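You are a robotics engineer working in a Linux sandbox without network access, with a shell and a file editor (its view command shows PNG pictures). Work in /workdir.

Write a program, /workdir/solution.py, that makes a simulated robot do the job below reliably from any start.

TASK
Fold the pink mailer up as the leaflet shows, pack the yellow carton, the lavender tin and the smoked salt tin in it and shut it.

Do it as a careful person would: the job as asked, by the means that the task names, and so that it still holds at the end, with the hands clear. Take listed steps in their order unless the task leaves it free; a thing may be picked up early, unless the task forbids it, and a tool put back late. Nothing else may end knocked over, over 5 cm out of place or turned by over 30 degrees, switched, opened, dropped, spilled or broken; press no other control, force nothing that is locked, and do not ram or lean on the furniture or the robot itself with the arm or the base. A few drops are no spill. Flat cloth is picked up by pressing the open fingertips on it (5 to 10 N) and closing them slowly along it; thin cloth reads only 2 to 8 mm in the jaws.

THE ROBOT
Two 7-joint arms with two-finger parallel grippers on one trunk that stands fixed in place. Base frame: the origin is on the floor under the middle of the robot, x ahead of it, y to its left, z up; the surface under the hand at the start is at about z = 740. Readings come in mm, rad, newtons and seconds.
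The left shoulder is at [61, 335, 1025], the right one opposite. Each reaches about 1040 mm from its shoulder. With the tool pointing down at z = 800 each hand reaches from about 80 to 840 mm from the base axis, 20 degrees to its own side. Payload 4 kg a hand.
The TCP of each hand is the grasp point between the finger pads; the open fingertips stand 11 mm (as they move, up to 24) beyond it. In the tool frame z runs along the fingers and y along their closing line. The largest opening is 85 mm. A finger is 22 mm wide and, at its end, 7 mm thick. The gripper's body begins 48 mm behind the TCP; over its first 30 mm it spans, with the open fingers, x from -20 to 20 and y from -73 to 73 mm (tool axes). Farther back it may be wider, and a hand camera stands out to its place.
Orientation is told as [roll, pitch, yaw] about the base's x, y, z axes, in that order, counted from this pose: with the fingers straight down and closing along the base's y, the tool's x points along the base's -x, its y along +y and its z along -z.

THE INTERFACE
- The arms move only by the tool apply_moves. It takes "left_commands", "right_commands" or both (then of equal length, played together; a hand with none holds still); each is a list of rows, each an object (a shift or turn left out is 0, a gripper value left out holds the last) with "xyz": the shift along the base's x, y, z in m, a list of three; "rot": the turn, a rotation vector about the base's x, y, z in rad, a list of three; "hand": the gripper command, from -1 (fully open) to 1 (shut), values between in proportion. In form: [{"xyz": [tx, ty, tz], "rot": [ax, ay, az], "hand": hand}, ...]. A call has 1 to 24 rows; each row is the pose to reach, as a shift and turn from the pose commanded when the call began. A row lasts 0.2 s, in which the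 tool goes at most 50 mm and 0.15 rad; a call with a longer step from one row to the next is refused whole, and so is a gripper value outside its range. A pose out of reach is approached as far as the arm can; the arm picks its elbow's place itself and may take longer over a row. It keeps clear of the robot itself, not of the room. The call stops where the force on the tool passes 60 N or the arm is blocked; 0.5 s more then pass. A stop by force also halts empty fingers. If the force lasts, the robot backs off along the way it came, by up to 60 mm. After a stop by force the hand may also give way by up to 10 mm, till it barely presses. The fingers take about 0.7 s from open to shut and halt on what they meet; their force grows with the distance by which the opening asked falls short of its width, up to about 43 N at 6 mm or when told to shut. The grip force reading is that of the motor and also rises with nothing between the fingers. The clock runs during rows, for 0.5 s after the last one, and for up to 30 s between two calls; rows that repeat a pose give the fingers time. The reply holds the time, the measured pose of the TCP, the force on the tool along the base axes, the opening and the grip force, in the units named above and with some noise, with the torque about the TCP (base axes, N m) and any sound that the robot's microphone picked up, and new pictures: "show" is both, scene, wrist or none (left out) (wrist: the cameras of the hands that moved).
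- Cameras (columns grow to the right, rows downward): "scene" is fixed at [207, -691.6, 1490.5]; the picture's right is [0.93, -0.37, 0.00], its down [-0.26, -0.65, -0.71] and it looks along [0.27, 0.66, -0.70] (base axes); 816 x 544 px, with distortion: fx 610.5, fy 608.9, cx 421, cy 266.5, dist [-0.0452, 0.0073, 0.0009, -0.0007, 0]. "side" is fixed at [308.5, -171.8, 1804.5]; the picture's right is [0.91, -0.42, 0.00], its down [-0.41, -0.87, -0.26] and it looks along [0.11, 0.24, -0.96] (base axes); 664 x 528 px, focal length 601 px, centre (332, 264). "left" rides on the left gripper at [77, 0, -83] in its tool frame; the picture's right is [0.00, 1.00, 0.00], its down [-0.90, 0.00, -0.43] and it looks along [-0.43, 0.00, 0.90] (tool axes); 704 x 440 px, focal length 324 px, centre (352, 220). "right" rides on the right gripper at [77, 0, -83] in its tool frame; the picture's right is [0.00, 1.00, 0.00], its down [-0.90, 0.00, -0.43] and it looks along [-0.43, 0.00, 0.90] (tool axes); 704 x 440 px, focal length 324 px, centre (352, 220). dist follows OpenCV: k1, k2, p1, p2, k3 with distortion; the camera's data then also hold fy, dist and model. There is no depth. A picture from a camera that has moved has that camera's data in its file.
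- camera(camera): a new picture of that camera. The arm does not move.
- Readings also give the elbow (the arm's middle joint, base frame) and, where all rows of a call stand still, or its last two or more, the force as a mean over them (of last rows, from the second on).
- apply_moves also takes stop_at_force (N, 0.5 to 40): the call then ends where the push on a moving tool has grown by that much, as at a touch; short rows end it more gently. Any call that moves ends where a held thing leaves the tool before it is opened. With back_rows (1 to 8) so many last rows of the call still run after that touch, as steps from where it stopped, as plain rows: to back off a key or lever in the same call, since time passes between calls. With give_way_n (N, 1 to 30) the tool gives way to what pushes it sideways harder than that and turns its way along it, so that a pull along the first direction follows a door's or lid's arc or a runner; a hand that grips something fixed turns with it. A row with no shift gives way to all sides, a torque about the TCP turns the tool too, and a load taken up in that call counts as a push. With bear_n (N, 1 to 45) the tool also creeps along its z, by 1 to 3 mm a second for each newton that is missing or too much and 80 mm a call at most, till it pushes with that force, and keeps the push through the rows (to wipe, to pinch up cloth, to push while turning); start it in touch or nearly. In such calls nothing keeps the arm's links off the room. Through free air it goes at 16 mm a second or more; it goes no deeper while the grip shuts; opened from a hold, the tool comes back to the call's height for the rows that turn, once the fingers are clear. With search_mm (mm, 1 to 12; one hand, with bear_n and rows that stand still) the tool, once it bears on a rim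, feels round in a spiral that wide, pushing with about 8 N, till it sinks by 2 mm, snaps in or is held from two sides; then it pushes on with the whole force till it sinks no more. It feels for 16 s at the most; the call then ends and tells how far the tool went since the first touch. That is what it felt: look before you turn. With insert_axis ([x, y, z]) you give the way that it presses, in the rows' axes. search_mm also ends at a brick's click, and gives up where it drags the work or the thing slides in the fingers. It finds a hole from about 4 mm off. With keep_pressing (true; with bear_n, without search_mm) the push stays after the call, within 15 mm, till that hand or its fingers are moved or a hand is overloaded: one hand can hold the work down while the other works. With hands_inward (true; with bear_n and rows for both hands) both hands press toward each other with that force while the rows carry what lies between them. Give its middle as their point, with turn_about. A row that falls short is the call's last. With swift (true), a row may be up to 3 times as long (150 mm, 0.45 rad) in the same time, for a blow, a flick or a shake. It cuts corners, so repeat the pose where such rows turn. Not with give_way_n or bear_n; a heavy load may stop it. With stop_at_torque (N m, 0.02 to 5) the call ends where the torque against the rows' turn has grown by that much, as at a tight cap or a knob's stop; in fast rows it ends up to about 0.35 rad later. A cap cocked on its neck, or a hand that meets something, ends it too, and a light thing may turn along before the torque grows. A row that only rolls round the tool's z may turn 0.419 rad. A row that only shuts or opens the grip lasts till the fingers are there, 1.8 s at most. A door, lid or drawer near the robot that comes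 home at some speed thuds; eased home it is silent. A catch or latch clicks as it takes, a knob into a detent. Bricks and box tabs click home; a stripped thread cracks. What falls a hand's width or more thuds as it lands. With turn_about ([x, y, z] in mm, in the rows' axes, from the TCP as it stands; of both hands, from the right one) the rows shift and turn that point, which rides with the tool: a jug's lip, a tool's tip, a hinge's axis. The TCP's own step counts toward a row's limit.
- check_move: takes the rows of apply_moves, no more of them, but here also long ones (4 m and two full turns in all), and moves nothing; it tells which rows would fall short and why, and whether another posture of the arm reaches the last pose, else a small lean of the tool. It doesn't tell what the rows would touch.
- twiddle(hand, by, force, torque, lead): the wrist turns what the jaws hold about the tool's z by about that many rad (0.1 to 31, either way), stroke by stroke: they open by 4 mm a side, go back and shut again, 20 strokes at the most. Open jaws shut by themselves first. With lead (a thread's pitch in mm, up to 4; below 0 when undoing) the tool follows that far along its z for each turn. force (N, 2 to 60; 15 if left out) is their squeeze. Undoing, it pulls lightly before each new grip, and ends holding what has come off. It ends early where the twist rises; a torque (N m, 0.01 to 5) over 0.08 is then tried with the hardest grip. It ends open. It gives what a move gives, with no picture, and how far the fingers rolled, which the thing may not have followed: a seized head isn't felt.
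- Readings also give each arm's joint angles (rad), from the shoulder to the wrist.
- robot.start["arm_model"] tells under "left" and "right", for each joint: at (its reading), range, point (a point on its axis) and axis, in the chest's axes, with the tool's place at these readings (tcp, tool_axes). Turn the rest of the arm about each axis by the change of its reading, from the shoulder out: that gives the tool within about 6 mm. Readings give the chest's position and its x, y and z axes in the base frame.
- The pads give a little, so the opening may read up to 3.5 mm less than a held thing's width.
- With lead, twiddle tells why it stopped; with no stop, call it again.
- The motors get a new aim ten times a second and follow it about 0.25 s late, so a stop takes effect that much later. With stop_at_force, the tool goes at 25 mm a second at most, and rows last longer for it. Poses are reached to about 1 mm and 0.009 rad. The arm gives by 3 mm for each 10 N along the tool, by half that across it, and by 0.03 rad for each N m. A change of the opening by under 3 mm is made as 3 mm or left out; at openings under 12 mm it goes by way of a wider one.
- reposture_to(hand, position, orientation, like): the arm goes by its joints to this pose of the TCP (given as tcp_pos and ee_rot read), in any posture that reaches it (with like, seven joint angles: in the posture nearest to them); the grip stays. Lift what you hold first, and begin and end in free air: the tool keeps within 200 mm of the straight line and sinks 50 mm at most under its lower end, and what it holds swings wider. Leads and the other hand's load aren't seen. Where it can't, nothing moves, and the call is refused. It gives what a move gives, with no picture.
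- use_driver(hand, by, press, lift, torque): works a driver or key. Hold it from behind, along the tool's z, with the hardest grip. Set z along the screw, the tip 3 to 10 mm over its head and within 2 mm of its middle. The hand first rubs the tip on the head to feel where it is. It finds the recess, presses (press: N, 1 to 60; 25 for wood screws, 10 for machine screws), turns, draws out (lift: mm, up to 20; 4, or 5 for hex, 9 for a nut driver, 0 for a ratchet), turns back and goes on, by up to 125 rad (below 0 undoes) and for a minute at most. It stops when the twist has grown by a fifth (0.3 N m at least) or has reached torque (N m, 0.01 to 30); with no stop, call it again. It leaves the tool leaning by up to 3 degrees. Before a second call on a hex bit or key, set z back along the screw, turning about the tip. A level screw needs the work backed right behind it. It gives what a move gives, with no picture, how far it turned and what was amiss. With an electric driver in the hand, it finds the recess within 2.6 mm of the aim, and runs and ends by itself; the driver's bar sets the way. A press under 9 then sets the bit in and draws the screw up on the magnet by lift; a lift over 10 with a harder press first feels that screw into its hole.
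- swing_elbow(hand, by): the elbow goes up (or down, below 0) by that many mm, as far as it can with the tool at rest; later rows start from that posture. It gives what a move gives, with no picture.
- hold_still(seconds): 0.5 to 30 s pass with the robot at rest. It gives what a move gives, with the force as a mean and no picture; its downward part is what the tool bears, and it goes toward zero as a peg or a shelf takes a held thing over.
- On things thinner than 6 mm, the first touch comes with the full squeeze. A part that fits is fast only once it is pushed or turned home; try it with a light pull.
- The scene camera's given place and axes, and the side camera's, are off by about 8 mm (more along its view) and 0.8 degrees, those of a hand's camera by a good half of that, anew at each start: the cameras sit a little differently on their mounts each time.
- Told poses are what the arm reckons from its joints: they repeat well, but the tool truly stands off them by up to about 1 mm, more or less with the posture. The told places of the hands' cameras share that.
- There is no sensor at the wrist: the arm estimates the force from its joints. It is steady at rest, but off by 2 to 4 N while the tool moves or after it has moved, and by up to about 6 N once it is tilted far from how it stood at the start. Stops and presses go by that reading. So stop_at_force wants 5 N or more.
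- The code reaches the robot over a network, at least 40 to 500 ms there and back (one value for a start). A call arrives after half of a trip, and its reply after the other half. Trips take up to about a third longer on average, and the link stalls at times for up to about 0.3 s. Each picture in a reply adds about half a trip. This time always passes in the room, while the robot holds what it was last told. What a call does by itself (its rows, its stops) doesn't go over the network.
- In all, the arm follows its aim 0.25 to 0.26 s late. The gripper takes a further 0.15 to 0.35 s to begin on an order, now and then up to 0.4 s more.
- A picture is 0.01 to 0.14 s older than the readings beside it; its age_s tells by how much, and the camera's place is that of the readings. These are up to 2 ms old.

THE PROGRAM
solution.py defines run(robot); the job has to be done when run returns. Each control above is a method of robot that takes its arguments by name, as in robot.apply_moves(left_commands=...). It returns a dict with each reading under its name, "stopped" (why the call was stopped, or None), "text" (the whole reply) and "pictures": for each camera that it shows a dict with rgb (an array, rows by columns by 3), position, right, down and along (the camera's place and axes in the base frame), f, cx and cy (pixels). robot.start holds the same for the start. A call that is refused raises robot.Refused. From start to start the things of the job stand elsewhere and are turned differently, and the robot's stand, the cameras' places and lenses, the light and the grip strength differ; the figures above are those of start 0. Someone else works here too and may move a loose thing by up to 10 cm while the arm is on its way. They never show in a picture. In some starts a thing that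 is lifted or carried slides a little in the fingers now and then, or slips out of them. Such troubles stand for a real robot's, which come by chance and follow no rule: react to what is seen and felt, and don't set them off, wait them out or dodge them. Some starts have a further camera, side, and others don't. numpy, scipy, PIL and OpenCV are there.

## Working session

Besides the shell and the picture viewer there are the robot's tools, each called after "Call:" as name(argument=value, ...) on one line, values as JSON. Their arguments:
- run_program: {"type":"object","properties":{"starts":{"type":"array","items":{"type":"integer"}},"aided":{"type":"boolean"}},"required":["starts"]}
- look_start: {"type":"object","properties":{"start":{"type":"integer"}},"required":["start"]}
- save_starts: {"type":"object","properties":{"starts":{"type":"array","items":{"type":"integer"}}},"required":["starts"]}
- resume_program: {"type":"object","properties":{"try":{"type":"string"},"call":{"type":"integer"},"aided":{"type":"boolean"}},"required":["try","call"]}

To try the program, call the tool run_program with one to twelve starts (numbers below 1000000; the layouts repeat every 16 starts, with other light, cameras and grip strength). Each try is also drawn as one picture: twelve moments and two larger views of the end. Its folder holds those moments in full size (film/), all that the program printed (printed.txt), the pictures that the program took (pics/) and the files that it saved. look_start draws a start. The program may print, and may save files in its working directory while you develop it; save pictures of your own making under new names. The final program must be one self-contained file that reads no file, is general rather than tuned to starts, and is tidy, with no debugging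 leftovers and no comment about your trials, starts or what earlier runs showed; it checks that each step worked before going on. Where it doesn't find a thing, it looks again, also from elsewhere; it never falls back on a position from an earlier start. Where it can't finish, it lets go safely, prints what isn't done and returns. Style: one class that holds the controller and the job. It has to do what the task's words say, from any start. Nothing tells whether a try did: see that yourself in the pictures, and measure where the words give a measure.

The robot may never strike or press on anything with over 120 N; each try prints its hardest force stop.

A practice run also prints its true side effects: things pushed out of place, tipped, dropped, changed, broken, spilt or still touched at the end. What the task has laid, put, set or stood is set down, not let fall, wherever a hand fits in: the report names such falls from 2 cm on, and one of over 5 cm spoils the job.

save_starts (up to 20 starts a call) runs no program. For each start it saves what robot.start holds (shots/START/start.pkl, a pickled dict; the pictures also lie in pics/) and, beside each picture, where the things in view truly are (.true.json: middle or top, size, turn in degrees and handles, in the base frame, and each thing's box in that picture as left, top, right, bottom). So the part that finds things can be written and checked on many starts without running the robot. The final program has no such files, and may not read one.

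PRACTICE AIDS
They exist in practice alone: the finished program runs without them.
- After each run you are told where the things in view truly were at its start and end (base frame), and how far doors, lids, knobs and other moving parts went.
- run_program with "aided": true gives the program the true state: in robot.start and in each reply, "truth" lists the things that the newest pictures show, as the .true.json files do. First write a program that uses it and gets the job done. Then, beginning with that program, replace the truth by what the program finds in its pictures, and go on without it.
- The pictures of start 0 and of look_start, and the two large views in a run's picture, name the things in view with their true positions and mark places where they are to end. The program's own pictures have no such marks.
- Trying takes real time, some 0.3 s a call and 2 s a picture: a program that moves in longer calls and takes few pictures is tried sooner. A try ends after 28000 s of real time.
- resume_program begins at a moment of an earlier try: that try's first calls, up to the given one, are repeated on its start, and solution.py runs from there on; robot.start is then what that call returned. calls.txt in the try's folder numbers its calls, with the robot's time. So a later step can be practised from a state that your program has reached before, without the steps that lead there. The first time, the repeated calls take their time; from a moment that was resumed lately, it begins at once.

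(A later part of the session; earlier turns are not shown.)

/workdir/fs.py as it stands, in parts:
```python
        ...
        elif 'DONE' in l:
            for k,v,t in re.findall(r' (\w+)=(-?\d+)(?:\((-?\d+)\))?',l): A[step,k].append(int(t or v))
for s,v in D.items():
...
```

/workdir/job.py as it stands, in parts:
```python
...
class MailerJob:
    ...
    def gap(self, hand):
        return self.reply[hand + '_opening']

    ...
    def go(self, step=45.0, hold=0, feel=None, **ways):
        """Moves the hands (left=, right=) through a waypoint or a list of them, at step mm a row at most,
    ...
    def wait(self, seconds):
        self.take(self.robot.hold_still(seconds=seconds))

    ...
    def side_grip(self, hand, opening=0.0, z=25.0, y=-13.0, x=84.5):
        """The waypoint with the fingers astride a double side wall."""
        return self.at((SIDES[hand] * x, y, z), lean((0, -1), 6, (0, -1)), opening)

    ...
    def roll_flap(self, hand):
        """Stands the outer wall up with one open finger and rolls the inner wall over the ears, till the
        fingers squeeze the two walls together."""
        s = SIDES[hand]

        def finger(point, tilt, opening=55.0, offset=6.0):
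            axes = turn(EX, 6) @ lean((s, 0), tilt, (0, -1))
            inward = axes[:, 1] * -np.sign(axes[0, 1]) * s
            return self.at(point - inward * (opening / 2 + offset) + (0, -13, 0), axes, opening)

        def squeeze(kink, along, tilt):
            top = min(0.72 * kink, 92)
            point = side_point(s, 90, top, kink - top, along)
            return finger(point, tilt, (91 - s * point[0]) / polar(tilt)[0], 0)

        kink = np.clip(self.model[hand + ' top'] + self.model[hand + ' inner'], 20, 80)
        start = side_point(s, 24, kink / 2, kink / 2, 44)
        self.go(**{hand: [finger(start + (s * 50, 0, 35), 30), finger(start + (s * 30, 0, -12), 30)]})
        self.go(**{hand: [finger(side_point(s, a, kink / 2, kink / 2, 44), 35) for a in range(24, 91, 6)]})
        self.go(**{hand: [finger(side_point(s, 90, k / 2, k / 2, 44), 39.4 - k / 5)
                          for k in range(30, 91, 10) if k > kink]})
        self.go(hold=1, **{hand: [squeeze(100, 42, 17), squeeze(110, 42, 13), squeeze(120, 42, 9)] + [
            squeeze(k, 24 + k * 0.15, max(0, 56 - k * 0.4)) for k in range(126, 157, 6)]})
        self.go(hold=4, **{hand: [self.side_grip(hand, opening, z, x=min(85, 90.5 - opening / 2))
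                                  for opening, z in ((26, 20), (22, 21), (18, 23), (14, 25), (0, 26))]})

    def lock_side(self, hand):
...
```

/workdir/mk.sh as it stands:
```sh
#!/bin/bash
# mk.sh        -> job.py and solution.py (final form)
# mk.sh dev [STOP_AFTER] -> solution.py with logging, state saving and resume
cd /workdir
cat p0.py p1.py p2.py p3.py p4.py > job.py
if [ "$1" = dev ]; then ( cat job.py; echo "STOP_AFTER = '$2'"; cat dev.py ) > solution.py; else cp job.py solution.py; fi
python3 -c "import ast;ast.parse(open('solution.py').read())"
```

```bash
cd /workdir && cp old/final_v6.py solution.py && cat > wl.py <<'E'
"""python3 wl.py RUN side  -> compact log of the side wall step"""
import sys,re,glob
L=open(glob.glob('runs/%s*/log.txt'%sys.argv[1])[0]).read().splitlines(); side=sys.argv[2]; H=side[0].upper(); on=False; last=''
for l in L:
    if '=====' in l: on=side+' wall' in l
    if not on: continue
    if '  go' in l:
        m=re.search(H+r' (\[.*?\]) F(\[.*?\]) (o\S+)',l); f=lambda t:','.join('%.0f'%float(x) for x in t.strip('[]').split()); last='%s F%s %s'%(f(m[1]),f(m[2]),m[3])
    elif 'WALL' in l:
        d=dict(re.findall(r'(\w+)=(-?\d+)',l)); s=side[0]
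        print(l.split()[0][1:],last,'c'+l.split('clicks ')[1][0],'o/t/i',*[d.get(s+k,'?') for k in 'oti'],'ears',d.get(s+'fe'),d.get(s+'be'),'fb',d.get('front'),d.get('back'),l.split('err')[1].replace('  ',' '))
    elif 'STOP' in l or 'reach' in l: print(l[:100])
E
python3 wl.py 081_start700015 right; echo; python3 wl.py 081_start700015 left; echo; python3 wl.py 081_start159 left
```

```text
118 240,-12,31 F0,2,0 o53.7 c0 o/t/i ? 1 1 ears 87 None fb 90 88  [ 2.5 -1.2 -0.1]
120 101,-11,92 F2,2,-1 o56.1 c0 o/t/i 90 10 8 ears 90 90 fb 90 88  [ 2.5 -1.2 -0.1]
122 70,-12,58 F1,1,1 o56.8 c0 o/t/i 90 73 12 ears 90 90 fb 90 None  [ 2.5 -1.2 -0.1]
124 75,-14,21 F-2,1,1 o30.9 c0 o/t/i 90 99 53 ears 90 90 fb 90 88  [ 2.5 -1.2 -0.1]
126 84,-14,26 F-2,2,-1 o18.4 c0 o/t/i 89 82 86 ears 89 89 fb 90 88  [ 2.5 -4.2 -0.1]
128 86,-14,25 F-4,1,2 o16.0 c0 o/t/i 89 76 95 ears 89 89 fb 90 88  [ 2.5 -5.2 -0.1]
130 85,-14,22 F-1,-0,12 o16.0 c0 o/t/i 89 76 95 ears 89 89 fb 90 88  [ 2.5 -4.2 -0.1]
132 86,-13,20 F-7,0,16 o16.0 c0 o/t/i 89 76 95 ears 89 89 fb 90 88  [ 2.5 -4.2 -0.1]
134 85,-13,75 F1,2,-1 o23.5 c0 o/t/i 52 56 56 ears 87 89 fb 90 None  [ 2.5 -1.2 -0.1]
136 83,-14,74 F0,1,-0 o0.0 c0 o/t/i 51 55 55 ears 87 89 fb 90 None  [ 2.5 -1.2 -0.1]
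138 82,-13,64 F3,1,10 o0.0 c0 o/t/i 49 60 60 ears 88 92 fb 90 None  [ 2.5 -1.2 -0.1]
140 81,-13,64 F3,-0,15 o0.0 c0 o/t/i 50 58 62 ears 90 94 fb 90 None  [ 2.5 -1.2 -0.1]
142 80,-13,64 F5,-1,21 o0.0 c0 o/t/i 50 55 65 ears 94 97 fb 90 None  [ 2.5 -1.2 -0.1]
144 80,-13,64 F6,-2,27 o0.0 c0 o/t/i 51 53 67 ears 100 102 fb 90 None  [ 2.5 -1.2 -0.1]
146 100,-25,105 F0,2,-2 o29.9 c0 o/t/i 50 53 55 ears 87 90 fb 90 88  [ 1.5 -1.2 -0.1]
157 198,-12,46 F0,2,-1 o56.1 c0 o/t/i 50 53 55 ears 87 90 fb 90 88  [ 3.3 -1.6 -0.3]
159 69,-11,58 F0,4,0 o55.8 c0 o/t/i 86 54 54 ears 89 90 fb 90 88  [ 3.3 -0.6 0.7]
161 71,-12,56 F0,4,-1 o55.1 c0 o/t/i 80 54 54 ears 89 90 fb 90 88  [ 2.3 -0.6 0.7]
163 76,-14,20 F1,2,2 o30.3 c0 o/t/i 89 80 75 ears 89 90 fb 90 88  [ 2.3 -1.6 -0.3]
165 86,-14,24 F-1,2,-3 o9.5 c0 o/t/i 90 70 110 ears 90 90 fb 90 88  [ 3.3 -2.6 -0.3]
167 89,-14,23 F-2,1,-0 o13.3 c0 o/t/i 90 74 106 ears 90 90 fb 90 88  [ 2.3 -2.6 -0.3]
169 89,-13,15 F-2,1,3 o13.3 c2 o/t/i 90 81 99 ears 90 90 fb 90 88  [ 2.3 -2.6 -0.3]
171 86,-13,74 F1,3,0 o24.1 c2 o/t/i 90 81 98 ears 90 90 fb 90 None  [ 2.3 -1.6 -0.3]
173 84,-14,74 F1,2,-0 o0.0 c2 o/t/i 90 81 98 ears 90 90 fb 90 None  [ 2.3 -1.6 0.7]
175 82,-14,64 F2,1,10 o0.0 c2 o/t/i 90 81 98 ears 90 90 fb 90 None  [ 2.3 -0.6 -0.3]
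177 81,-13,64 F4,0,16 o0.0 c2 o/t/i 90 89 92 ears 90 90 fb 90 None  [ 2.3 -0.6 0.7]
179 81,-13,63 F4,0,21 o0.0 c2 o/t/i 90 94 86 ears 90 90 fb 90 None  [ 2.3 -0.6 0.7]
181 81,-13,63 F6,-1,28 o0.0 c2 o/t/i 90 94 86 ears 90 90 fb 90 None  [ 2.3 -0.6 0.7]
183 101,-26,105 F-1,0,-0 o29.9 c2 o/t/i 90 93 86 ears 90 90 fb 90 88  [ 2.3 -1.6 -0.3]

198 -241,-11,31 F3,-2,-0 o56.1 c0 o/t/i ? 1 1 ears None None fb 90 88  [1.9 0.2 0.5]
200 -101,-11,92 F1,-1,-2 o55.8 c0 o/t/i 90 10 8 ears 90 90 fb None None  [0.9 0.2 0.5]
202 -70,-12,58 F3,0,1 o56.4 c0 o/t/i 90 75 12 ears 90 90 fb None None  [0.9 0.2 0.5]
204 -76,-13,20 F3,-1,2 o30.3 c0 o/t/i 90 99 54 ears 90 90 fb 90 None  [1.9 0.2 0.5]
206 -83,-13,26 F6,1,-1 o17.7 c0 o/t/i 89 79 90 ears 89 89 fb 90 None  [0.9 2.2 0.5]
208 -87,-13,23 F9,-1,1 o14.3 c0 o/t/i 89 72 100 ears 89 89 fb 90 None  [ 1.9 3.2 -0.5]
210 -86,-12,17 F9,-0,10 o15.0 c0 o/t/i 89 72 101 ears 89 89 fb 90 None  [ 1.9 3.2 -0.5]
[211 381s] STOP stopped in row 4 (left hand): the held thing left the tool; the commanded pose is no
[212 383s] STOP stopped in row 6 (left hand): the held thing left the tool; the commanded pose is no
[213 385s] STOP stopped in row 6 (left hand): the held thing left the tool; the commanded pose is no
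[214 387s] STOP stopped in row 8 (left hand): the held thing left the tool; the commanded pose is no
[215 390s] STOP stopped in row 6 (left hand): the held thing left the tool; the commanded pose is no
[216 391s] STOP stopped in row 5 (left hand): the held thing left the tool; the commanded pose is no
218 -90,-12,9 F12,0,8 o15.0 c0 o/t/i 90 70 105 ears 90 90 fb 90 None  [ 0.9 6.2 -0.5]
219 -90,-12,9 F12,0,8 o15.0 c0 o/t/i 90 70 105 ears 90 90 fb 90 None  [ 0.9 6.2 -0.5]
220 -90,-12,9 F12,0,8 o15.0 c0 o/t/i 90 70 105 ears 90 90 fb 90 None  [ 0.9 6.2 -0.5]
221 -90,-12,9 F12,0,8 o15.0 c0 o/t/i 90 70 105 ears 90 90 fb 90 None  [ 0.9 6.2 -0.5]
222 -90,-12,9 F12,0,8 o15.0 c0 o/t/i 90 70 105 ears 90 90 fb 90 None  [ 0.9 6.2 -0.5]
223 -90,-12,9 F12,0,8 o15.0 c0 o/t/i 90 70 105 ears 90 90 fb 90 None  [ 0.9 6.2 -0.5]
224 -90,-12,9 F12,0,8 o15.0 c0 o/t/i 90 70 105 ears 90 90 fb 90 None  [ 0.9 6.2 -0.5]
226 -86,-13,74 F2,0,0 o24.5 c0 o/t/i 90 70 106 ears 90 90 fb None None  [0.9 0.2 0.5]
228 -84,-13,74 F1,0,-2 o0.0 c0 o/t/i 90 70 106 ears 90 90 fb None None  [1.9 0.2 0.5]
230 -84,-12,66 F0,-2,22 o0.0 c0 o/t/i 90 71 105 ears 90 90 fb None None  [1.9 0.2 0.5]
232 -83,-12,66 F-1,-4,32 o0.0 c0 o/t/i 90 71 105 ears 90 90 fb None None  [1.9 0.2 0.5]
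234 -100,-25,105 F1,0,-1 o29.9 c0 o/t/i ? 70 106 ears 90 None fb 90 None  [1.9 0.2 0.5]
243 -197,-12,46 F0,0,-0 o56.1 c0 o/t/i 90 70 ? ears 90 None fb 90 89  [ 2.4 -0.5 0.7]
245 -69,-12,57 F1,-1,-2 o56.1 c0 o/t/i 90 70 106 ears 90 90 fb None None  [ 2.4 -0.5 0.7]
247 -71,-12,56 F2,-0,-1 o56.1 c0 o/t/i 90 70 105 ears 90 90 fb None None  [ 2.4 -0.5 0.7]
249 -76,-14,20 F2,1,-1 o29.9 c0 o/t/i 90 70 105 ears 90 90 fb 90 None  [ 2.4 -0.5 0.7]
251 -86,-13,25 F2,0,-2 o9.2 c0 o/t/i 90 70 110 ears 90 90 fb 90 None  [2.4 0.5 0.7]
253 -89,-13,22 F6,0,-0 o14.3 c0 o/t/i 90 72 108 ears 90 90 fb 90 None  [2.4 1.5 0.7]
255 -88,-13,14 F6,1,3 o14.3 c2 o/t/i 90 81 99 ears 90 90 fb 90 None  [2.4 0.5 0.7]
257 -85,-13,74 F1,2,-2 o24.1 c2 o/t/i 90 81 98 ears 90 90 fb None None  [ 2.4 -0.5 0.7]
259 -83,-13,74 F-0,0,-1 o0.0 c2 o/t/i 90 81 98 ears 90 90 fb None None  [ 2.4 -0.5 0.7]
261 -82,-14,65 F2,-2,19 o0.0 c2 o/t/i 90 83 97 ears 90 90 fb None None  [ 2.4 -0.5 0.7]
263 -82,-13,64 F2,-4,30 o0.0 c2 o/t/i 90 94 86 ears 90 90 fb None None  [ 2.4 -0.5 0.7]
265 -82,-13,64 F1,-6,39 o0.0 c2 o/t/i 90 94 86 ears 90 90 fb None None  [ 2.4 -0.5 0.7]
267 -101,-26,104 F2,0,-0 o29.9 c2 o/t/i 90 93 ? ears 90 None fb 90 None  [ 2.4 -0.5 0.7]

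156 -241,-11,31 F-1,-0,-0 o56.3 c0 o/t/i ? 1 1 ears None None fb 90 89  [ 0.  0.9 -0.3]
158 -101,-11,92 F-3,1,-0 o56.0 c0 o/t/i 90 10 9 ears 90 90 fb None None  [ 0.  0.9 -0.3]
160 -71,-12,57 F-0,0,2 o56.8 c0 o/t/i 90 76 12 ears 90 90 fb None None  [-1.  1.9 -0.3]
162 -76,-14,20 F1,0,2 o29.3 c0 o/t/i 90 99 56 ears 90 90 fb 90 None  [ 0.  0.9 -0.3]
164 -86,-13,25 F2,-0,-4 o9.6 c0 o/t/i 90 71 109 ears 90 90 fb 90 None  [ 0.  0.9 -0.3]
166 -89,-13,22 F4,-1,-0 o13.9 c0 o/t/i 90 76 104 ears 90 90 fb 90 None  [ 0.  1.9 -0.3]
168 -89,-13,14 F4,-1,3 o13.9 c2 o/t/i 90 82 98 ears 90 90 fb 90 None  [ 0.  1.9 -0.3]
170 -86,-13,74 F1,-0,-2 o24.1 c2 o/t/i 90 82 97 ears 90 90 fb None None  [ 0.  0.9 -0.3]
172 -83,-14,74 F-0,-0,-1 o0.0 c2 o/t/i 90 82 97 ears 90 90 fb None None  [ 0.  0.9 -0.3]
174 -82,-13,64 F-1,-4,21 o0.0 c2 o/t/i 90 92 88 ears 90 90 fb None None  [ 0.  0.9 -0.3]
176 -82,-13,64 F-2,-5,29 o0.0 c2 o/t/i 90 94 86 ears 90 90 fb None None  [ 0.  0.9 -0.3]
178 -82,-13,64 F-4,-6,40 o0.0 c2 o/t/i 90 94 86 ears 90 90 fb None None  [ 0.  0.9 -0.3]
180 -100,-26,105 F1,0,-2 o29.9 c2 o/t/i 90 93 ? ears 90 None fb 90 None  [ 0.  0.9 -0.3]
```

```bash
cd /workdir && python3 - <<'E'
s=open('p3.py').read()
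old="""        self.go(hold=4, **{hand: [self.side_grip(hand, opening, z, x=min(85, 90.5 - opening / 2))
                                  for opening, z in ((26, 20), (22, 21), (18, 23), (14, 25), (0, 26))]})
"""
new="""        rising = [self.side_grip(hand, opening, z, x=min(85, 90.5 - opening / 2))
                  for opening, z in ((26, 20), (22, 21), (18, 23), (14, 25), (0, 26))]
        self.go(hold=4, **{hand: rising})
        for _ in range(3):
            if self.gap(hand) < 12:
                break
            # The inner wall has stuck short of upright: its crease gets time to yield before the next squeeze.
            self.wait(4)
            self.go(hold=1, **{hand: [self.side_grip(hand, 30, 26, x=83)] * 3 + [self.side_grip(hand, 30, 19, x=76)]})
            self.go(hold=4, **{hand: rising})
"""
assert old in s
open('p3.py','w').write(s.replace(old,new))
E
./mk.sh dev 'left wall'; awk 'length>120' job.py; ls runs/081_start700015/state_*; sed -n 105,108p runs/081_start700015/calls.txt
```

```text
runs/081_start700015/state_111.0.pkl
runs/081_start700015/state_138.9.pkl
runs/081_start700015/state_16.0.pkl
runs/081_start700015/state_217.8.pkl
runs/081_start700015/state_252.4.pkl
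runs/081_start700015/state_346.0.pkl
runs/081_start700015/state_39.7.pkl
runs/081_start700015/state_74.9.pkl
105 252.4 s apply_moves
106 252.5 s camera
107 252.6 s camera
108 255.5 s apply_moves
```

Call:
resume_program(try="081_start700015", call=107, aided=true)

```text
start 700015: the program ran to its end; ended at 240 s after 0 calls; force stops 0; side effects: none; picture: runs/082_start700015/film.png
truly, at the start (base frame, mm): pink mailer middle [440.0, 183.0, 741.0], turned -78.0 degrees; yellow carton middle [488.0, -304.0, 755.0], turned 7.0 degrees; pink mailer inside top [444.0, 184.0, 743.0], turned -78.0 degrees; lavender tin middle [468.0, -146.0, 756.0], turned 7.0 degrees; smoked salt tin middle [478.0, -225.0, 756.0], turned 7.0 degrees; pink mailer back wall middle [523.0, 201.0, 741.0], turned to -0.0 degrees (shut 90.0, open 0.0); pink mailer right back ear middle [544.0, 94.0, 741.0], turned to 0.0 degrees (shut 90.0, open 0.0); pink mailer lid middle [604.0, 218.0, 741.0], turned to -0.0 degrees (shut 90.0, open 0.0); pink mailer right outer wall middle [465.0, 67.0, 741.0], turned to -0.0 degrees (shut 90.0, open 0.0); pink mailer right lid wing middle [625.0, 121.0, 741.0], turned to 0.0 degrees (shut 90.0, open 0.0); pink mailer right wall top middle [472.0, 34.0, 741.0], turned to 0.0 degrees (shut 90.0, open 0.0); pink mailer left back ear middle [499.0, 307.0, 741.0], turned to 0.0 degrees (shut 90.0, open 0.0); pink mailer right inner wall middle [479.0, 1.0, 741.0], turned to 0.0 degrees (shut 90.0, open 0.0); pink mailer front wall middle [358.0, 166.0, 741.0], turned to 0.0 degrees (shut 90.0, open 0.0); pink mailer right front ear middle [381.0, 60.0, 741.0], turned to -0.0 degrees (shut 90.0, open 0.0); pink mailer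 left lid wing middle [583.0, 315.0, 741.0], turned to 0.0 degrees (shut 90.0, open 0.0)
truly, at the end (base frame, mm): pink mailer middle [431.0, 232.0, 741.0], turned -89.0 degrees; yellow carton middle [488.0, -304.0, 755.0], turned 7.0 degrees; pink mailer inside top [435.0, 232.0, 743.0], turned -89.0 degrees; lavender tin middle [468.0, -146.0, 756.0], turned 7.0 degrees; smoked salt tin middle [478.0, -225.0, 756.0], turned 7.0 degrees; pink mailer right lid wing middle [496.0, 134.0, 855.0], turned to 0.1 degrees (shut 90.0, open 0.0); pink mailer left lid wing middle [494.0, 332.0, 855.0], turned to 0.7 degrees (shut 90.0, open 0.0); pink mailer right front ear middle [397.0, 146.0, 774.0], turned to 86.8 degrees (shut 90.0, open 0.0); pink mailer right back ear middle [465.0, 148.0, 773.0], turned to 90.1 degrees (shut 90.0, open 0.0); pink mailer right wall top middle [433.0, 79.0, 742.0], turned to 0.5 degrees (shut 90.0, open 0.0); pink mailer left inner wall middle [429.0, 418.0, 742.0], turned to 0.5 degrees (shut 90.0, open 0.0); pink mailer right inner wall middle [433.0, 46.0, 742.0], turned to 0.4 degrees (shut 90.0, open 0.0); pink mailer right outer wall middle [432.0, 113.0, 742.0], turned to 0.0 degrees (shut 90.0, open 0.0); pink mailer left wall top middle [429.0, 385.0, 742.0], turned to -0.5 degrees (shut 90.0, open 0.0); pink mailer left back ear middle [503.0, 335.0, 769.0], turned to -45.3 degrees (shut 90.0, open 0.0); pink mailer tuck flap middle [501.0, 233.0, 933.0], turned to 1.1 degrees (shut 90.0, open 0.0)
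truly, parts that move: pink mailer back wall turns from 90 (shut) to 0 (open) degrees: -0 at the start, -0.1 to 163.7 on the way, 84.4 at the end; pink mailer right back ear turns from 90 (shut) to 0 (open) degrees: 0 at the start, -78.8 to 165.8 on the way, 90.1 at the end; pink mailer lid turns from 90 (shut) to 0 (open) degrees: -0 at the start, -0.9 to 8.8 on the way, 1 at the end; pink mailer right outer wall turns from 90 (shut) to 0 (open) degrees: -0 at the start, -0 to 0.4 on the way, 0 at the end; pink mailer right lid wing turns from 90 (shut) to 0 (open) degrees: 0 at the start, 0 to 0.2 on the way, 0.1 at the end; pink mailer right wall top turns from 90 (shut) to 0 (open) degrees: 0 at the start, -0.6 to 0.5 on the way, 0.5 at the end; pink mailer left back ear turns from 90 (shut) to 0 (open) degrees: 0 at the start, -78.8 to 0.6 on the way, -45.3 at the end; pink mailer right inner wall turns from 90 (shut) to 0 (open) degrees: 0 at the start, 0 to 0.6 on the way, 0.4 at the end
stop no state
```

Call:
run_program(starts=[700015], aided=true)

```text
start 700015: the program ran to its end; ended at 312 s after 182 calls; force stops 0; side effects: none; picture: runs/083_start700015/film.png
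truly, at the start (base frame, mm): pink mailer middle [440.0, 183.0, 741.0], turned -78.0 degrees; yellow carton middle [488.0, -304.0, 755.0], turned 7.0 degrees; pink mailer inside top [444.0, 184.0, 743.0], turned -78.0 degrees; lavender tin middle [468.0, -146.0, 756.0], turned 7.0 degrees; smoked salt tin middle [478.0, -225.0, 756.0], turned 7.0 degrees; pink mailer back wall middle [523.0, 201.0, 741.0], turned to -0.0 degrees (shut 90.0, open 0.0); pink mailer right back ear middle [544.0, 94.0, 741.0], turned to 0.0 degrees (shut 90.0, open 0.0); pink mailer lid middle [604.0, 218.0, 741.0], turned to -0.0 degrees (shut 90.0, open 0.0); pink mailer right outer wall middle [465.0, 67.0, 741.0], turned to -0.0 degrees (shut 90.0, open 0.0); pink mailer right lid wing middle [625.0, 121.0, 741.0], turned to 0.0 degrees (shut 90.0, open 0.0); pink mailer right wall top middle [472.0, 34.0, 741.0], turned to 0.0 degrees (shut 90.0, open 0.0); pink mailer left back ear middle [499.0, 307.0, 741.0], turned to 0.0 degrees (shut 90.0, open 0.0); pink mailer right inner wall middle [479.0, 1.0, 741.0], turned to 0.0 degrees (shut 90.0, open 0.0); pink mailer front wall middle [358.0, 166.0, 741.0], turned to 0.0 degrees (shut 90.0, open 0.0); pink mailer right front ear middle [381.0, 60.0, 741.0], turned to -0.0 degrees (shut 90.0, open 0.0); pink mailer left lid wing middle [583.0, 315.0, 741.0], turned to 0.0 degrees (shut 90.0, open 0.0)
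truly, at the end (base frame, mm): pink mailer middle [426.0, 230.0, 741.0], turned -90.0 degrees; yellow carton middle [488.0, -304.0, 755.0], turned 7.0 degrees; pink mailer inside top [430.0, 230.0, 743.0], turned -90.0 degrees; lavender tin middle [468.0, -146.0, 756.0], turned 7.0 degrees; smoked salt tin middle [478.0, -225.0, 756.0], turned 7.0 degrees; pink mailer left lid wing middle [481.0, 329.0, 855.0], turned to 0.7 degrees (shut 90.0, open 0.0); pink mailer right lid wing middle [481.0, 130.0, 855.0], turned to 0.1 degrees (shut 90.0, open 0.0); pink mailer left wall top middle [427.0, 315.0, 802.0], turned to 93.1 degrees (shut 90.0, open 0.0); pink mailer right wall top middle [426.0, 145.0, 802.0], turned to 92.1 degrees (shut 90.0, open 0.0); pink mailer left outer wall middle [427.0, 318.0, 772.0], turned to 89.6 degrees (shut 90.0, open 0.0); pink mailer right outer wall middle [426.0, 141.0, 772.0], turned to 89.5 degrees (shut 90.0, open 0.0); pink mailer left front ear middle [396.0, 315.0, 771.0], turned to 89.5 degrees (shut 90.0, open 0.0); pink mailer right front ear middle [396.0, 145.0, 771.0], turned to 89.5 degrees (shut 90.0, open 0.0); pink mailer left inner wall middle [427.0, 311.0, 772.0], turned to 86.3 degrees (shut 90.0, open 0.0); pink mailer right inner wall middle [426.0, 149.0, 772.0], turned to 87.3 degrees (shut 90.0, open 0.0); pink mailer left back ear middle [457.0, 315.0, 771.0], turned to 89.5 degrees (shut 90.0, open 0.0)
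truly, parts that move: pink mailer back wall turns from 90 (shut) to 0 (open) degrees: -0 at the start, -0.1 to 163.9 on the way, 89.3 at the end; pink mailer right back ear turns from 90 (shut) to 0 (open) degrees: 0 at the start, -78.8 to 161.9 on the way, 89.5 at the end; pink mailer lid turns from 90 (shut) to 0 (open) degrees: -0 at the start, -1 to 8.6 on the way, 0.7 at the end; pink mailer right outer wall turns from 90 (shut) to 0 (open) degrees: -0 at the start, -0 to 90.5 on the way, 89.5 at the end; pink mailer right lid wing turns from 90 (shut) to 0 (open) degrees: 0 at the start, 0 to 0.2 on the way, 0.1 at the end; pink mailer right wall top turns from 90 (shut) to 0 (open) degrees: 0 at the start, -0.6 to 99.2 on the way, 92.1 at the end; pink mailer left back ear turns from 90 (shut) to 0 (open) degrees: 0 at the start, -78.8 to 157.3 on the way, 89.5 at the end; pink mailer right inner wall turns from 90 (shut) to 0 (open) degrees: 0 at the start, 0 to 109.6 on the way, 87.3 at the end
stop
```

```bash
cd /workdir && cp old/final_v6.py solution.py; python3 wl.py 083_start700015 right | cut -c1-62; echo; python3 wl.py 083_start700015 left | cut -c1-62
```

```text
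112 240,-12,31 F2,3,-0 o56.1 c0 o/t/i ? 1 1 ears 89 None fb 90
114 101,-12,91 F1,1,-1 o56.1 c0 o/t/i 90 10 9 ears 90 90 fb 90
116 70,-12,58 F-1,2,3 o56.4 c0 o/t/i 90 74 12 ears 90 90 fb 90
118 76,-14,20 F-1,2,3 o29.2 c0 o/t/i 90 99 55 ears 90 90 fb 90
120 85,-13,25 F0,1,-1 o9.5 c0 o/t/i 90 70 110 ears 90 90 fb 90
122 89,-13,23 F-2,1,1 o13.3 c0 o/t/i 90 78 102 ears 90 90 fb 9
124 88,-13,15 F-2,2,2 o13.3 c2 o/t/i 90 82 98 ears 90 90 fb 90
126 85,-13,74 F-0,2,-1 o24.5 c2 o/t/i 90 82 97 ears 90 90 fb 9
128 83,-13,74 F-0,2,-0 o0.0 c2 o/t/i 90 82 97 ears 90 90 fb 90
130 82,-13,64 F2,1,11 o0.0 c2 o/t/i 90 82 97 ears 90 90 fb 90 
132 81,-13,64 F4,0,17 o0.0 c2 o/t/i 90 89 91 ears 90 90 fb 90 
134 81,-13,63 F4,0,22 o0.0 c2 o/t/i 90 94 86 ears 90 90 fb 90 
136 81,-13,63 F6,0,29 o0.0 c2 o/t/i 90 94 86 ears 90 90 fb 90 
138 100,-25,105 F1,2,0 o29.9 c2 o/t/i 90 93 86 ears 90 90 fb 9

153 -241,-12,31 F1,-0,0 o55.1 c0 o/t/i ? 1 1 ears None None fb
155 -101,-11,92 F-0,-1,-0 o54.7 c0 o/t/i 90 10 8 ears 90 90 fb
157 -71,-12,57 F1,0,2 o55.1 c0 o/t/i 90 76 12 ears 90 90 fb No
159 -76,-13,20 F4,-1,1 o30.3 c0 o/t/i 90 99 54 ears 90 90 fb 9
161 -86,-13,25 F2,0,-3 o9.2 c0 o/t/i 90 71 109 ears 90 90 fb 9
163 -89,-13,23 F4,-0,-0 o13.9 c0 o/t/i 90 78 102 ears 90 90 fb
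165 -89,-12,15 F5,1,2 o13.9 c2 o/t/i 90 82 98 ears 90 90 fb 90
167 -85,-13,75 F1,1,-1 o24.1 c2 o/t/i 90 82 97 ears 90 90 fb N
169 -83,-13,74 F1,-0,0 o0.0 c2 o/t/i 90 82 97 ears 90 90 fb No
171 -82,-13,64 F0,-4,18 o0.0 c2 o/t/i 90 90 90 ears 90 90 fb N
173 -82,-13,64 F-1,-6,28 o0.0 c2 o/t/i 90 94 86 ears 90 90 fb 
175 -82,-13,64 F-0,-6,36 o0.0 c2 o/t/i 90 94 86 ears 90 90 fb 
177 -100,-25,105 F1,-0,-0 o29.9 c2 o/t/i 90 93 ? ears 90 None 
```

```bash
cd /workdir; ls; cmp solution.py old/final_v6.py && echo same; wc -l solution.py; cat mk.sh; grep -n "def roll_flap" -A75 p3.py
```

```text
dev.py
drop.py
dry.py
ds.pkl
ds.py
e.py
ev.py
exp.py
fs.py
geo.py
job.py
lk.py
mk.sh
mont.py
old
p0.py
p1.py
p2.py
p3.py
p4.py
pics
rp.py
runs
shots
solution.py
start0
t1.py
t2.py
t3.py
t4.py
t5.py
t6.py
t7.py
t8.py
v
viz.py
vt.py
wl.py
same
1384 solution.py
#!/bin/bash
# mk.sh        -> job.py and solution.py (final form)
# mk.sh dev [STOP_AFTER] -> solution.py with logging, state saving and resume
cd /workdir
cat p0.py p1.py p2.py p3.py p4.py > job.py
if [ "$1" = dev ]; then ( cat job.py; echo "STOP_AFTER = '$2'"; cat dev.py ) > solution.py; else cp job.py solution.py; fi
python3 -c "import ast;ast.parse(open('solution.py').read())"
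343:    def roll_flap(self, hand):
344-        """Stands the outer wall up with one open finger and rolls the inner wall over the ears, till the
345-        fingers squeeze the two walls together."""
346-        s = SIDES[hand]
347-
348-        def finger(point, tilt, opening=55.0, offset=6.0):
349-            axes = turn(EX, 6) @ lean((s, 0), tilt, (0, -1))
350-            inward = axes[:, 1] * -np.sign(axes[0, 1]) * s
351-            return self.at(point - inward * (opening / 2 + offset) + (0, -13, 0), axes, opening)
352-
353-        def squeeze(kink, along, tilt):
354-            top = min(0.72 * kink, 92)
355-            point = side_point(s, 90, top, kink - top, along)
356-            return finger(point, tilt, (91 - s * point[0]) / polar(tilt)[0], 0)
357-
358-        kink = np.clip(self.model[hand + ' top'] + self.model[hand + ' inner'], 20, 80)
359-        start = side_point(s, 24, kink / 2, kink / 2, 44)
360-        self.go(**{hand: [finger(start + (s * 50, 0, 35), 30), finger(start + (s * 30, 0, -12), 30)]})
361-        self.go(**{hand: [finger(side_point(s, a, kink / 2, kink / 2, 44), 35) for a in range(24, 91, 6)]})
362-        self.go(**{hand: [finger(side_point(s, 90, k / 2, k / 2, 44), 39.4 - k / 5)
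363-                          for k in range(30, 91, 10) if k > kink]})
364-        self.go(hold=1, **{hand: [squeeze(100, 42, 17), squeeze(110, 42, 13), squeeze(120, 42, 9)] + [
365-            squeeze(k, 24 + k * 0.15, max(0, 56 - k * 0.4)) for k in range(126, 157, 6)]})
366-        rising = [self.side_grip(hand, opening, z, x=min(85, 90.5 - opening / 2))
367-                  for opening, z in ((26, 20), (22, 21), (18, 23), (14, 25), (0, 26))]
368-        self.go(hold=4, **{hand: rising})
369-        for _ in range(3):
370-            if self.gap(hand) < 12:
371-                break
372-            # The inner wall has stuck short of upright: its crease gets time to yield before the next squeeze.
373-            self.wait(4)
374-            self.go(hold=1, **{hand: [self.side_grip(hand, 30, 26, x=83)] * 3 + [self.side_grip(hand, 30, 19, x=76)]})
375-            self.go(hold=4, **{hand: rising})
376-
377-    def lock_side(self, hand):
378-        """The inner finger holds the tabs over their slots and strokes them in; then the shut fingers press
379-        on the top of the double wall."""
380-        self.go(hold=3, **{hand: [self.side_grip(hand, 0, 24, x=90)] * 2 + [self.side_grip(hand, 13, 22, x=90)]})
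381-        self.go(step=2, hold=1, **{hand: self.side_grip(hand, 13, 13, x=90)})
382-        if not self.clicks:
383-            self.go(step=2, hold=1, **{hand: [self.side_grip(hand, 13, z, x=96) for z in (13, 6)]})
384-        self.go(**{hand: [self.side_grip(hand, opening, z, x=85)
385-                          for opening, z in ((13, 13), (24, 13), (24, 15), (24, 74))]})
386-        self.go(hold=3, **{hand: self.side_grip(hand, 0, 74, x=83)})
387-        for z in (57, 53, 49, 45):
388-            self.go(step=8, hold=2, **{hand: self.side_grip(hand, 0, z, x=82.5)})
389-            if self.push(hand) > 30:
390-                break
391-        self.go(**{hand: [self.side_grip(hand, 0, 74, x=83), self.side_grip(hand, 30, 105, -25, 100)]})
392-
393-    def fold_side(self, hand):
394-        """Raises an outer side wall and rolls its inner wall in.  The other hand holds the front wall or,
395-        once that is done, its own side wall."""
396-        holder, names = OTHER[hand], [hand + part for part in (' outer', ' top', ' inner')]
397-        if holder in self.locked:
398-            self.grip_side(holder)
399-        else:
400-            self.pinch_front(holder)
401-            self.slide_to(self.work_place(75, 150, 268), (holder, lambda: self.pinch(holder)),
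402-                          **{hand: lambda: self.lookout(hand)})
403-        self.confirm(hand)
404-        for _ in range(3):
405-            if self.model[names[0]] > 25:
406-                break
407-            self.lift_flap(hand, *((89.5, 7) if holder in self.locked else (213, 8)))
408-            self.loose |= set(names)
409-            self.confirm(hand, {names[0]: (0, 63)})
410-        else:
411-            raise RuntimeError('the %s flap does not come up' % hand)
412-        self.roll_flap(hand)
413-        self.model.update(dict.fromkeys(names, 54.0))
414-        self.lock_side(hand)
415-        if self.clicks:
416-            self.locked.add(hand)
417-            self.model.update(dict.fromkeys(names + [hand + ' front ear', hand + ' back ear'], 90.0))
418-        if holder not in self.locked:
```

```bash
cd /workdir; cat dev.py; cat wl.py; diff <(cat p0.py p1.py p2.py p3.py p4.py) old/final_v6.py
```

```text
import glob, pickle, time
np.set_printoptions(precision=1, suppress=True, linewidth=200)
NAMES = {'front': 'front wall', 'back': 'back wall', 'lid': 'lid', 'tuck': 'tuck flap', **{'%s %s' % (s, a): '%s %s' % (s, b) for s in SIDES for a, b in (('front ear', 'front ear'), ('back ear', 'back ear'), ('outer', 'outer wall'), ('top', 'wall top'), ('inner', 'inner wall'), ('wing', 'lid wing'))}}
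def short(k): return k if ' ' not in k else ''.join(w[0] for w in k.split())
class Stop(Exception): pass
class Dev(MailerJob):
    def __init__(s, robot):
        s.T = {}; s.n = 0; s.skip = None; s.looks = []; s.out = open('log.txt', 'a') if not getattr(robot, 'dry', 0) is True else None
        super().__init__(robot); s.note(robot.start)
        if robot.start['clock'] > 1:
            for f in sorted(glob.glob('/workdir/runs/*/state_*.pkl'))[::-1]:
                if abs(float(f.split('_')[-1][:-4]) - robot.start['clock']) > 2.5: continue
                d = pickle.load(open(f, 'rb'))
                if all(np.linalg.norm(np.array(d['reply'][h + '_tcp_pos']) - robot.start[h + '_tcp_pos']) < 1.5 for h in SIDES):
                    d.pop('reply'); s.__dict__.update(d); s.saved = set(s.loose), dict(s.model); print('resumed', f, s.skip); break
            else: raise Stop('no state')
    def say(s, *a):
        if s.out: print('[%d %.0fs]' % (s.n, s.reply['clock']), *a, file=s.out, flush=True)
    def note(s, r):
        tr = r.get('truth') or []
        if isinstance(tr, dict): tr = tr.get('things', tr)
        for t in tr: s.T[t['name']] = t
    def take(s, r):
        super().take(r); s.n += 1; s.note(r)
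        if r.get('stopped'): s.say('STOP', r['stopped'][:110])
        for l in r['text'].splitlines():
            if l.startswith('heard') or 'out of reach' in l: s.say(l[:130])
    def tip(s, h):
        p, R = s.tool_pose(h); p = p + R[:, 2] * tip_length(min(s.gap(h), 85)); return np.array([*s.to_mailer(p), p[2] - TABLE])
    def go(s, step=45.0, hold=0, feel=None, **ways):
        try: super().go(step, hold, feel, **ways)
        finally: s.say('  go', *['%s %s F%s o%.1f' % (h[0].upper(), s.tip(h), turn(EZ, -s.model['yaw']) @ s.reply[h + '_contact_force'], s.gap(h)) for h in SIDES])
        if getattr(s, 'watch', None):
            h = s.watch; s.T = {k: v for k, v in s.T.items() if k == 'pink mailer'}
            s.take(s.robot.camera(camera='scene')); t = s.true()
            s.say('    WALL clicks', s.clicks, *['%s=%.0f' % (short(k), t[k]) for k in t if k.startswith(h) and 'wing' not in k or k in ('front', 'back')], 'pose err', np.array([t[k] - s.model[k] for k in POSE]))
    def roll_flap(s, hand):
        s.watch = hand; super().roll_flap(hand)
    def lock_side(s, hand):
        super().lock_side(hand); s.watch = None
    def true(s):
        if 'pink mailer' not in s.T: return {}
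        m = s.T['pink mailer']; out = dict(x=m['centre'][0], y=m['centre'][1], yaw=m['yaw'])
        out.update({k: s.T['pink mailer ' + n]['now'] for k, n in NAMES.items() if 'pink mailer ' + n in s.T}); return out
    def state(s, m):
        t = s.true(); f = lambda k: '%s=%.0f' % (short(k), m[k]) + ('(%.0f)' % t[k] if k in t and abs(t[k] - m[k]) > (1.5 if k in POSE else 3) else '')
        return ' '.join(f(k) for k in POSE + FOLDS if k in POSE or abs(m[k]) > 0.5 or abs(t.get(k, 0)) > 3)
    def fit_mailer(s, views, model, folds):
        t0 = time.process_time(); m, sup = super().fit_mailer(views, model, folds)
        s.say('LOOK', ''.join(v['name'][0] for v in views), 'sup %.2f cpu %.1f' % (sup, time.process_time() - t0), s.state(m)); s.sup = sup
        s.looks.append(dict(n=s.n, cams=[v['name'] for v in views], model=dict(model), folds=folds, loose=set(s.loose), fit=dict(m), sup=sup, true=s.true(), reply={k: v for k, v in s.reply.items() if k not in ('pictures', 'text', 'truth')}))
        pickle.dump(s.looks, open('looks.pkl', 'wb')); return m, sup
    def spot_item(s, name, hand='right'):
        ok = super().spot_item(name, hand); t = s.T.get(name)
        s.say('SPOT', name, ok, s.items[name], t and (t['centre'], t['yaw'], t['tilt']))
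        s.looks.append(dict(n=s.n, cams=[hand], model=dict(s.model), item=name, place=s.items[name], tray=s.tray, true=t, reply={k: v for k, v in s.reply.items() if k not in ('pictures', 'text', 'truth')}))
        pickle.dump(s.looks, open('looks.pkl', 'wb')); return ok
    def survey(s):
        if s.skip: return
        super().survey(); s.say('survey', s.state(s.model), s.items, s.span)
    def attempt(s, what, action, done, folds=None):
        if s.skip and s.skip != what: return
        if s.skip: s.loose, s.model = s.saved
        s.skip = what; s.say('=====', what); n0 = s.n; count = [0]
        if s.out: pickle.dump({k: ({a: b for a, b in v.items() if a != 'pictures'} if k == 'reply' else v) for k, v in s.__dict__.items() if k not in ('robot', 'out', 'looks')}, open('state_%.1f.pkl' % s.reply['clock'], 'wb'))
        s.skip = None; before = s.model.copy()
        def counted(): count[0] += 1; action()
        try: super().attempt(what, counted, done, folds)
        finally:
            t = s.true(); keys = [k for k in FOLDS if abs(s.model[k] - before[k]) > 8 or abs(t.get(k, s.model[k]) - s.model[k]) > 8]
            line = ['%d-%d %.0fs %s x%d sup %.2f' % (n0, s.n, s.reply['clock'], what.split(' the ')[-1], count[0], getattr(s, 'sup', 0)), *['%s=%.0f' % (short(k), s.model[k]) + ('(%.0f)' % t[k] if k in t else '') for k in keys]]
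            s.say('DONE', *line)
            if count[0] > 1 or getattr(s, 'sup', 0) < 0.75: print(*line)
        if STOP_AFTER and STOP_AFTER in what: raise Stop()
def run(robot):
    try: Dev(robot).run()
    except Stop as e: print('stop', e)
"""python3 wl.py RUN side  -> compact log of the side wall step"""
import sys,re,glob
L=open(glob.glob('runs/%s*/log.txt'%sys.argv[1])[0]).read().splitlines(); side=sys.argv[2]; H=side[0].upper(); on=False; last=''
for l in L:
    if '=====' in l: on=side+' wall' in l
    if not on: continue
    if '  go' in l:
        m=re.search(H+r' (\[.*?\]) F(\[.*?\]) (o\S+)',l); f=lambda t:','.join('%.0f'%float(x) for x in t.strip('[]').split()); last='%s F%s %s'%(f(m[1]),f(m[2]),m[3])
    elif 'WALL' in l:
        d=dict(re.findall(r'(\w+)=(-?\d+)',l)); s=side[0]
        print(l.split()[0][1:],last,'c'+l.split('clicks ')[1][0],'o/t/i',*[d.get(s+k,'?') for k in 'oti'],'ears',d.get(s+'fe'),d.get(s+'be'),'fb',d.get('front'),d.get('back'),l.split('err')[1].replace('  ',' '))
    elif 'STOP' in l or 'reach' in l: print(l[:100])
1054,1063c1054,1055
<         rising = [self.side_grip(hand, opening, z, x=min(85, 90.5 - opening / 2))
<                   for opening, z in ((26, 20), (22, 21), (18, 23), (14, 25), (0, 26))]
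<         self.go(hold=4, **{hand: rising})
<         for _ in range(3):
<             if self.gap(hand) < 12:
<                 break
<             # The inner wall has stuck short of upright: its crease gets time to yield before the next squeeze.
<             self.wait(4)
<             self.go(hold=1, **{hand: [self.side_grip(hand, 30, 26, x=83)] * 3 + [self.side_grip(hand, 30, 19, x=76)]})
<             self.go(hold=4, **{hand: rising})
---
>         self.go(hold=4, **{hand: [self.side_grip(hand, opening, z, x=min(85, 90.5 - opening / 2))
>                                   for opening, z in ((26, 20), (22, 21), (18, 23), (14, 25), (0, 26))]})
```

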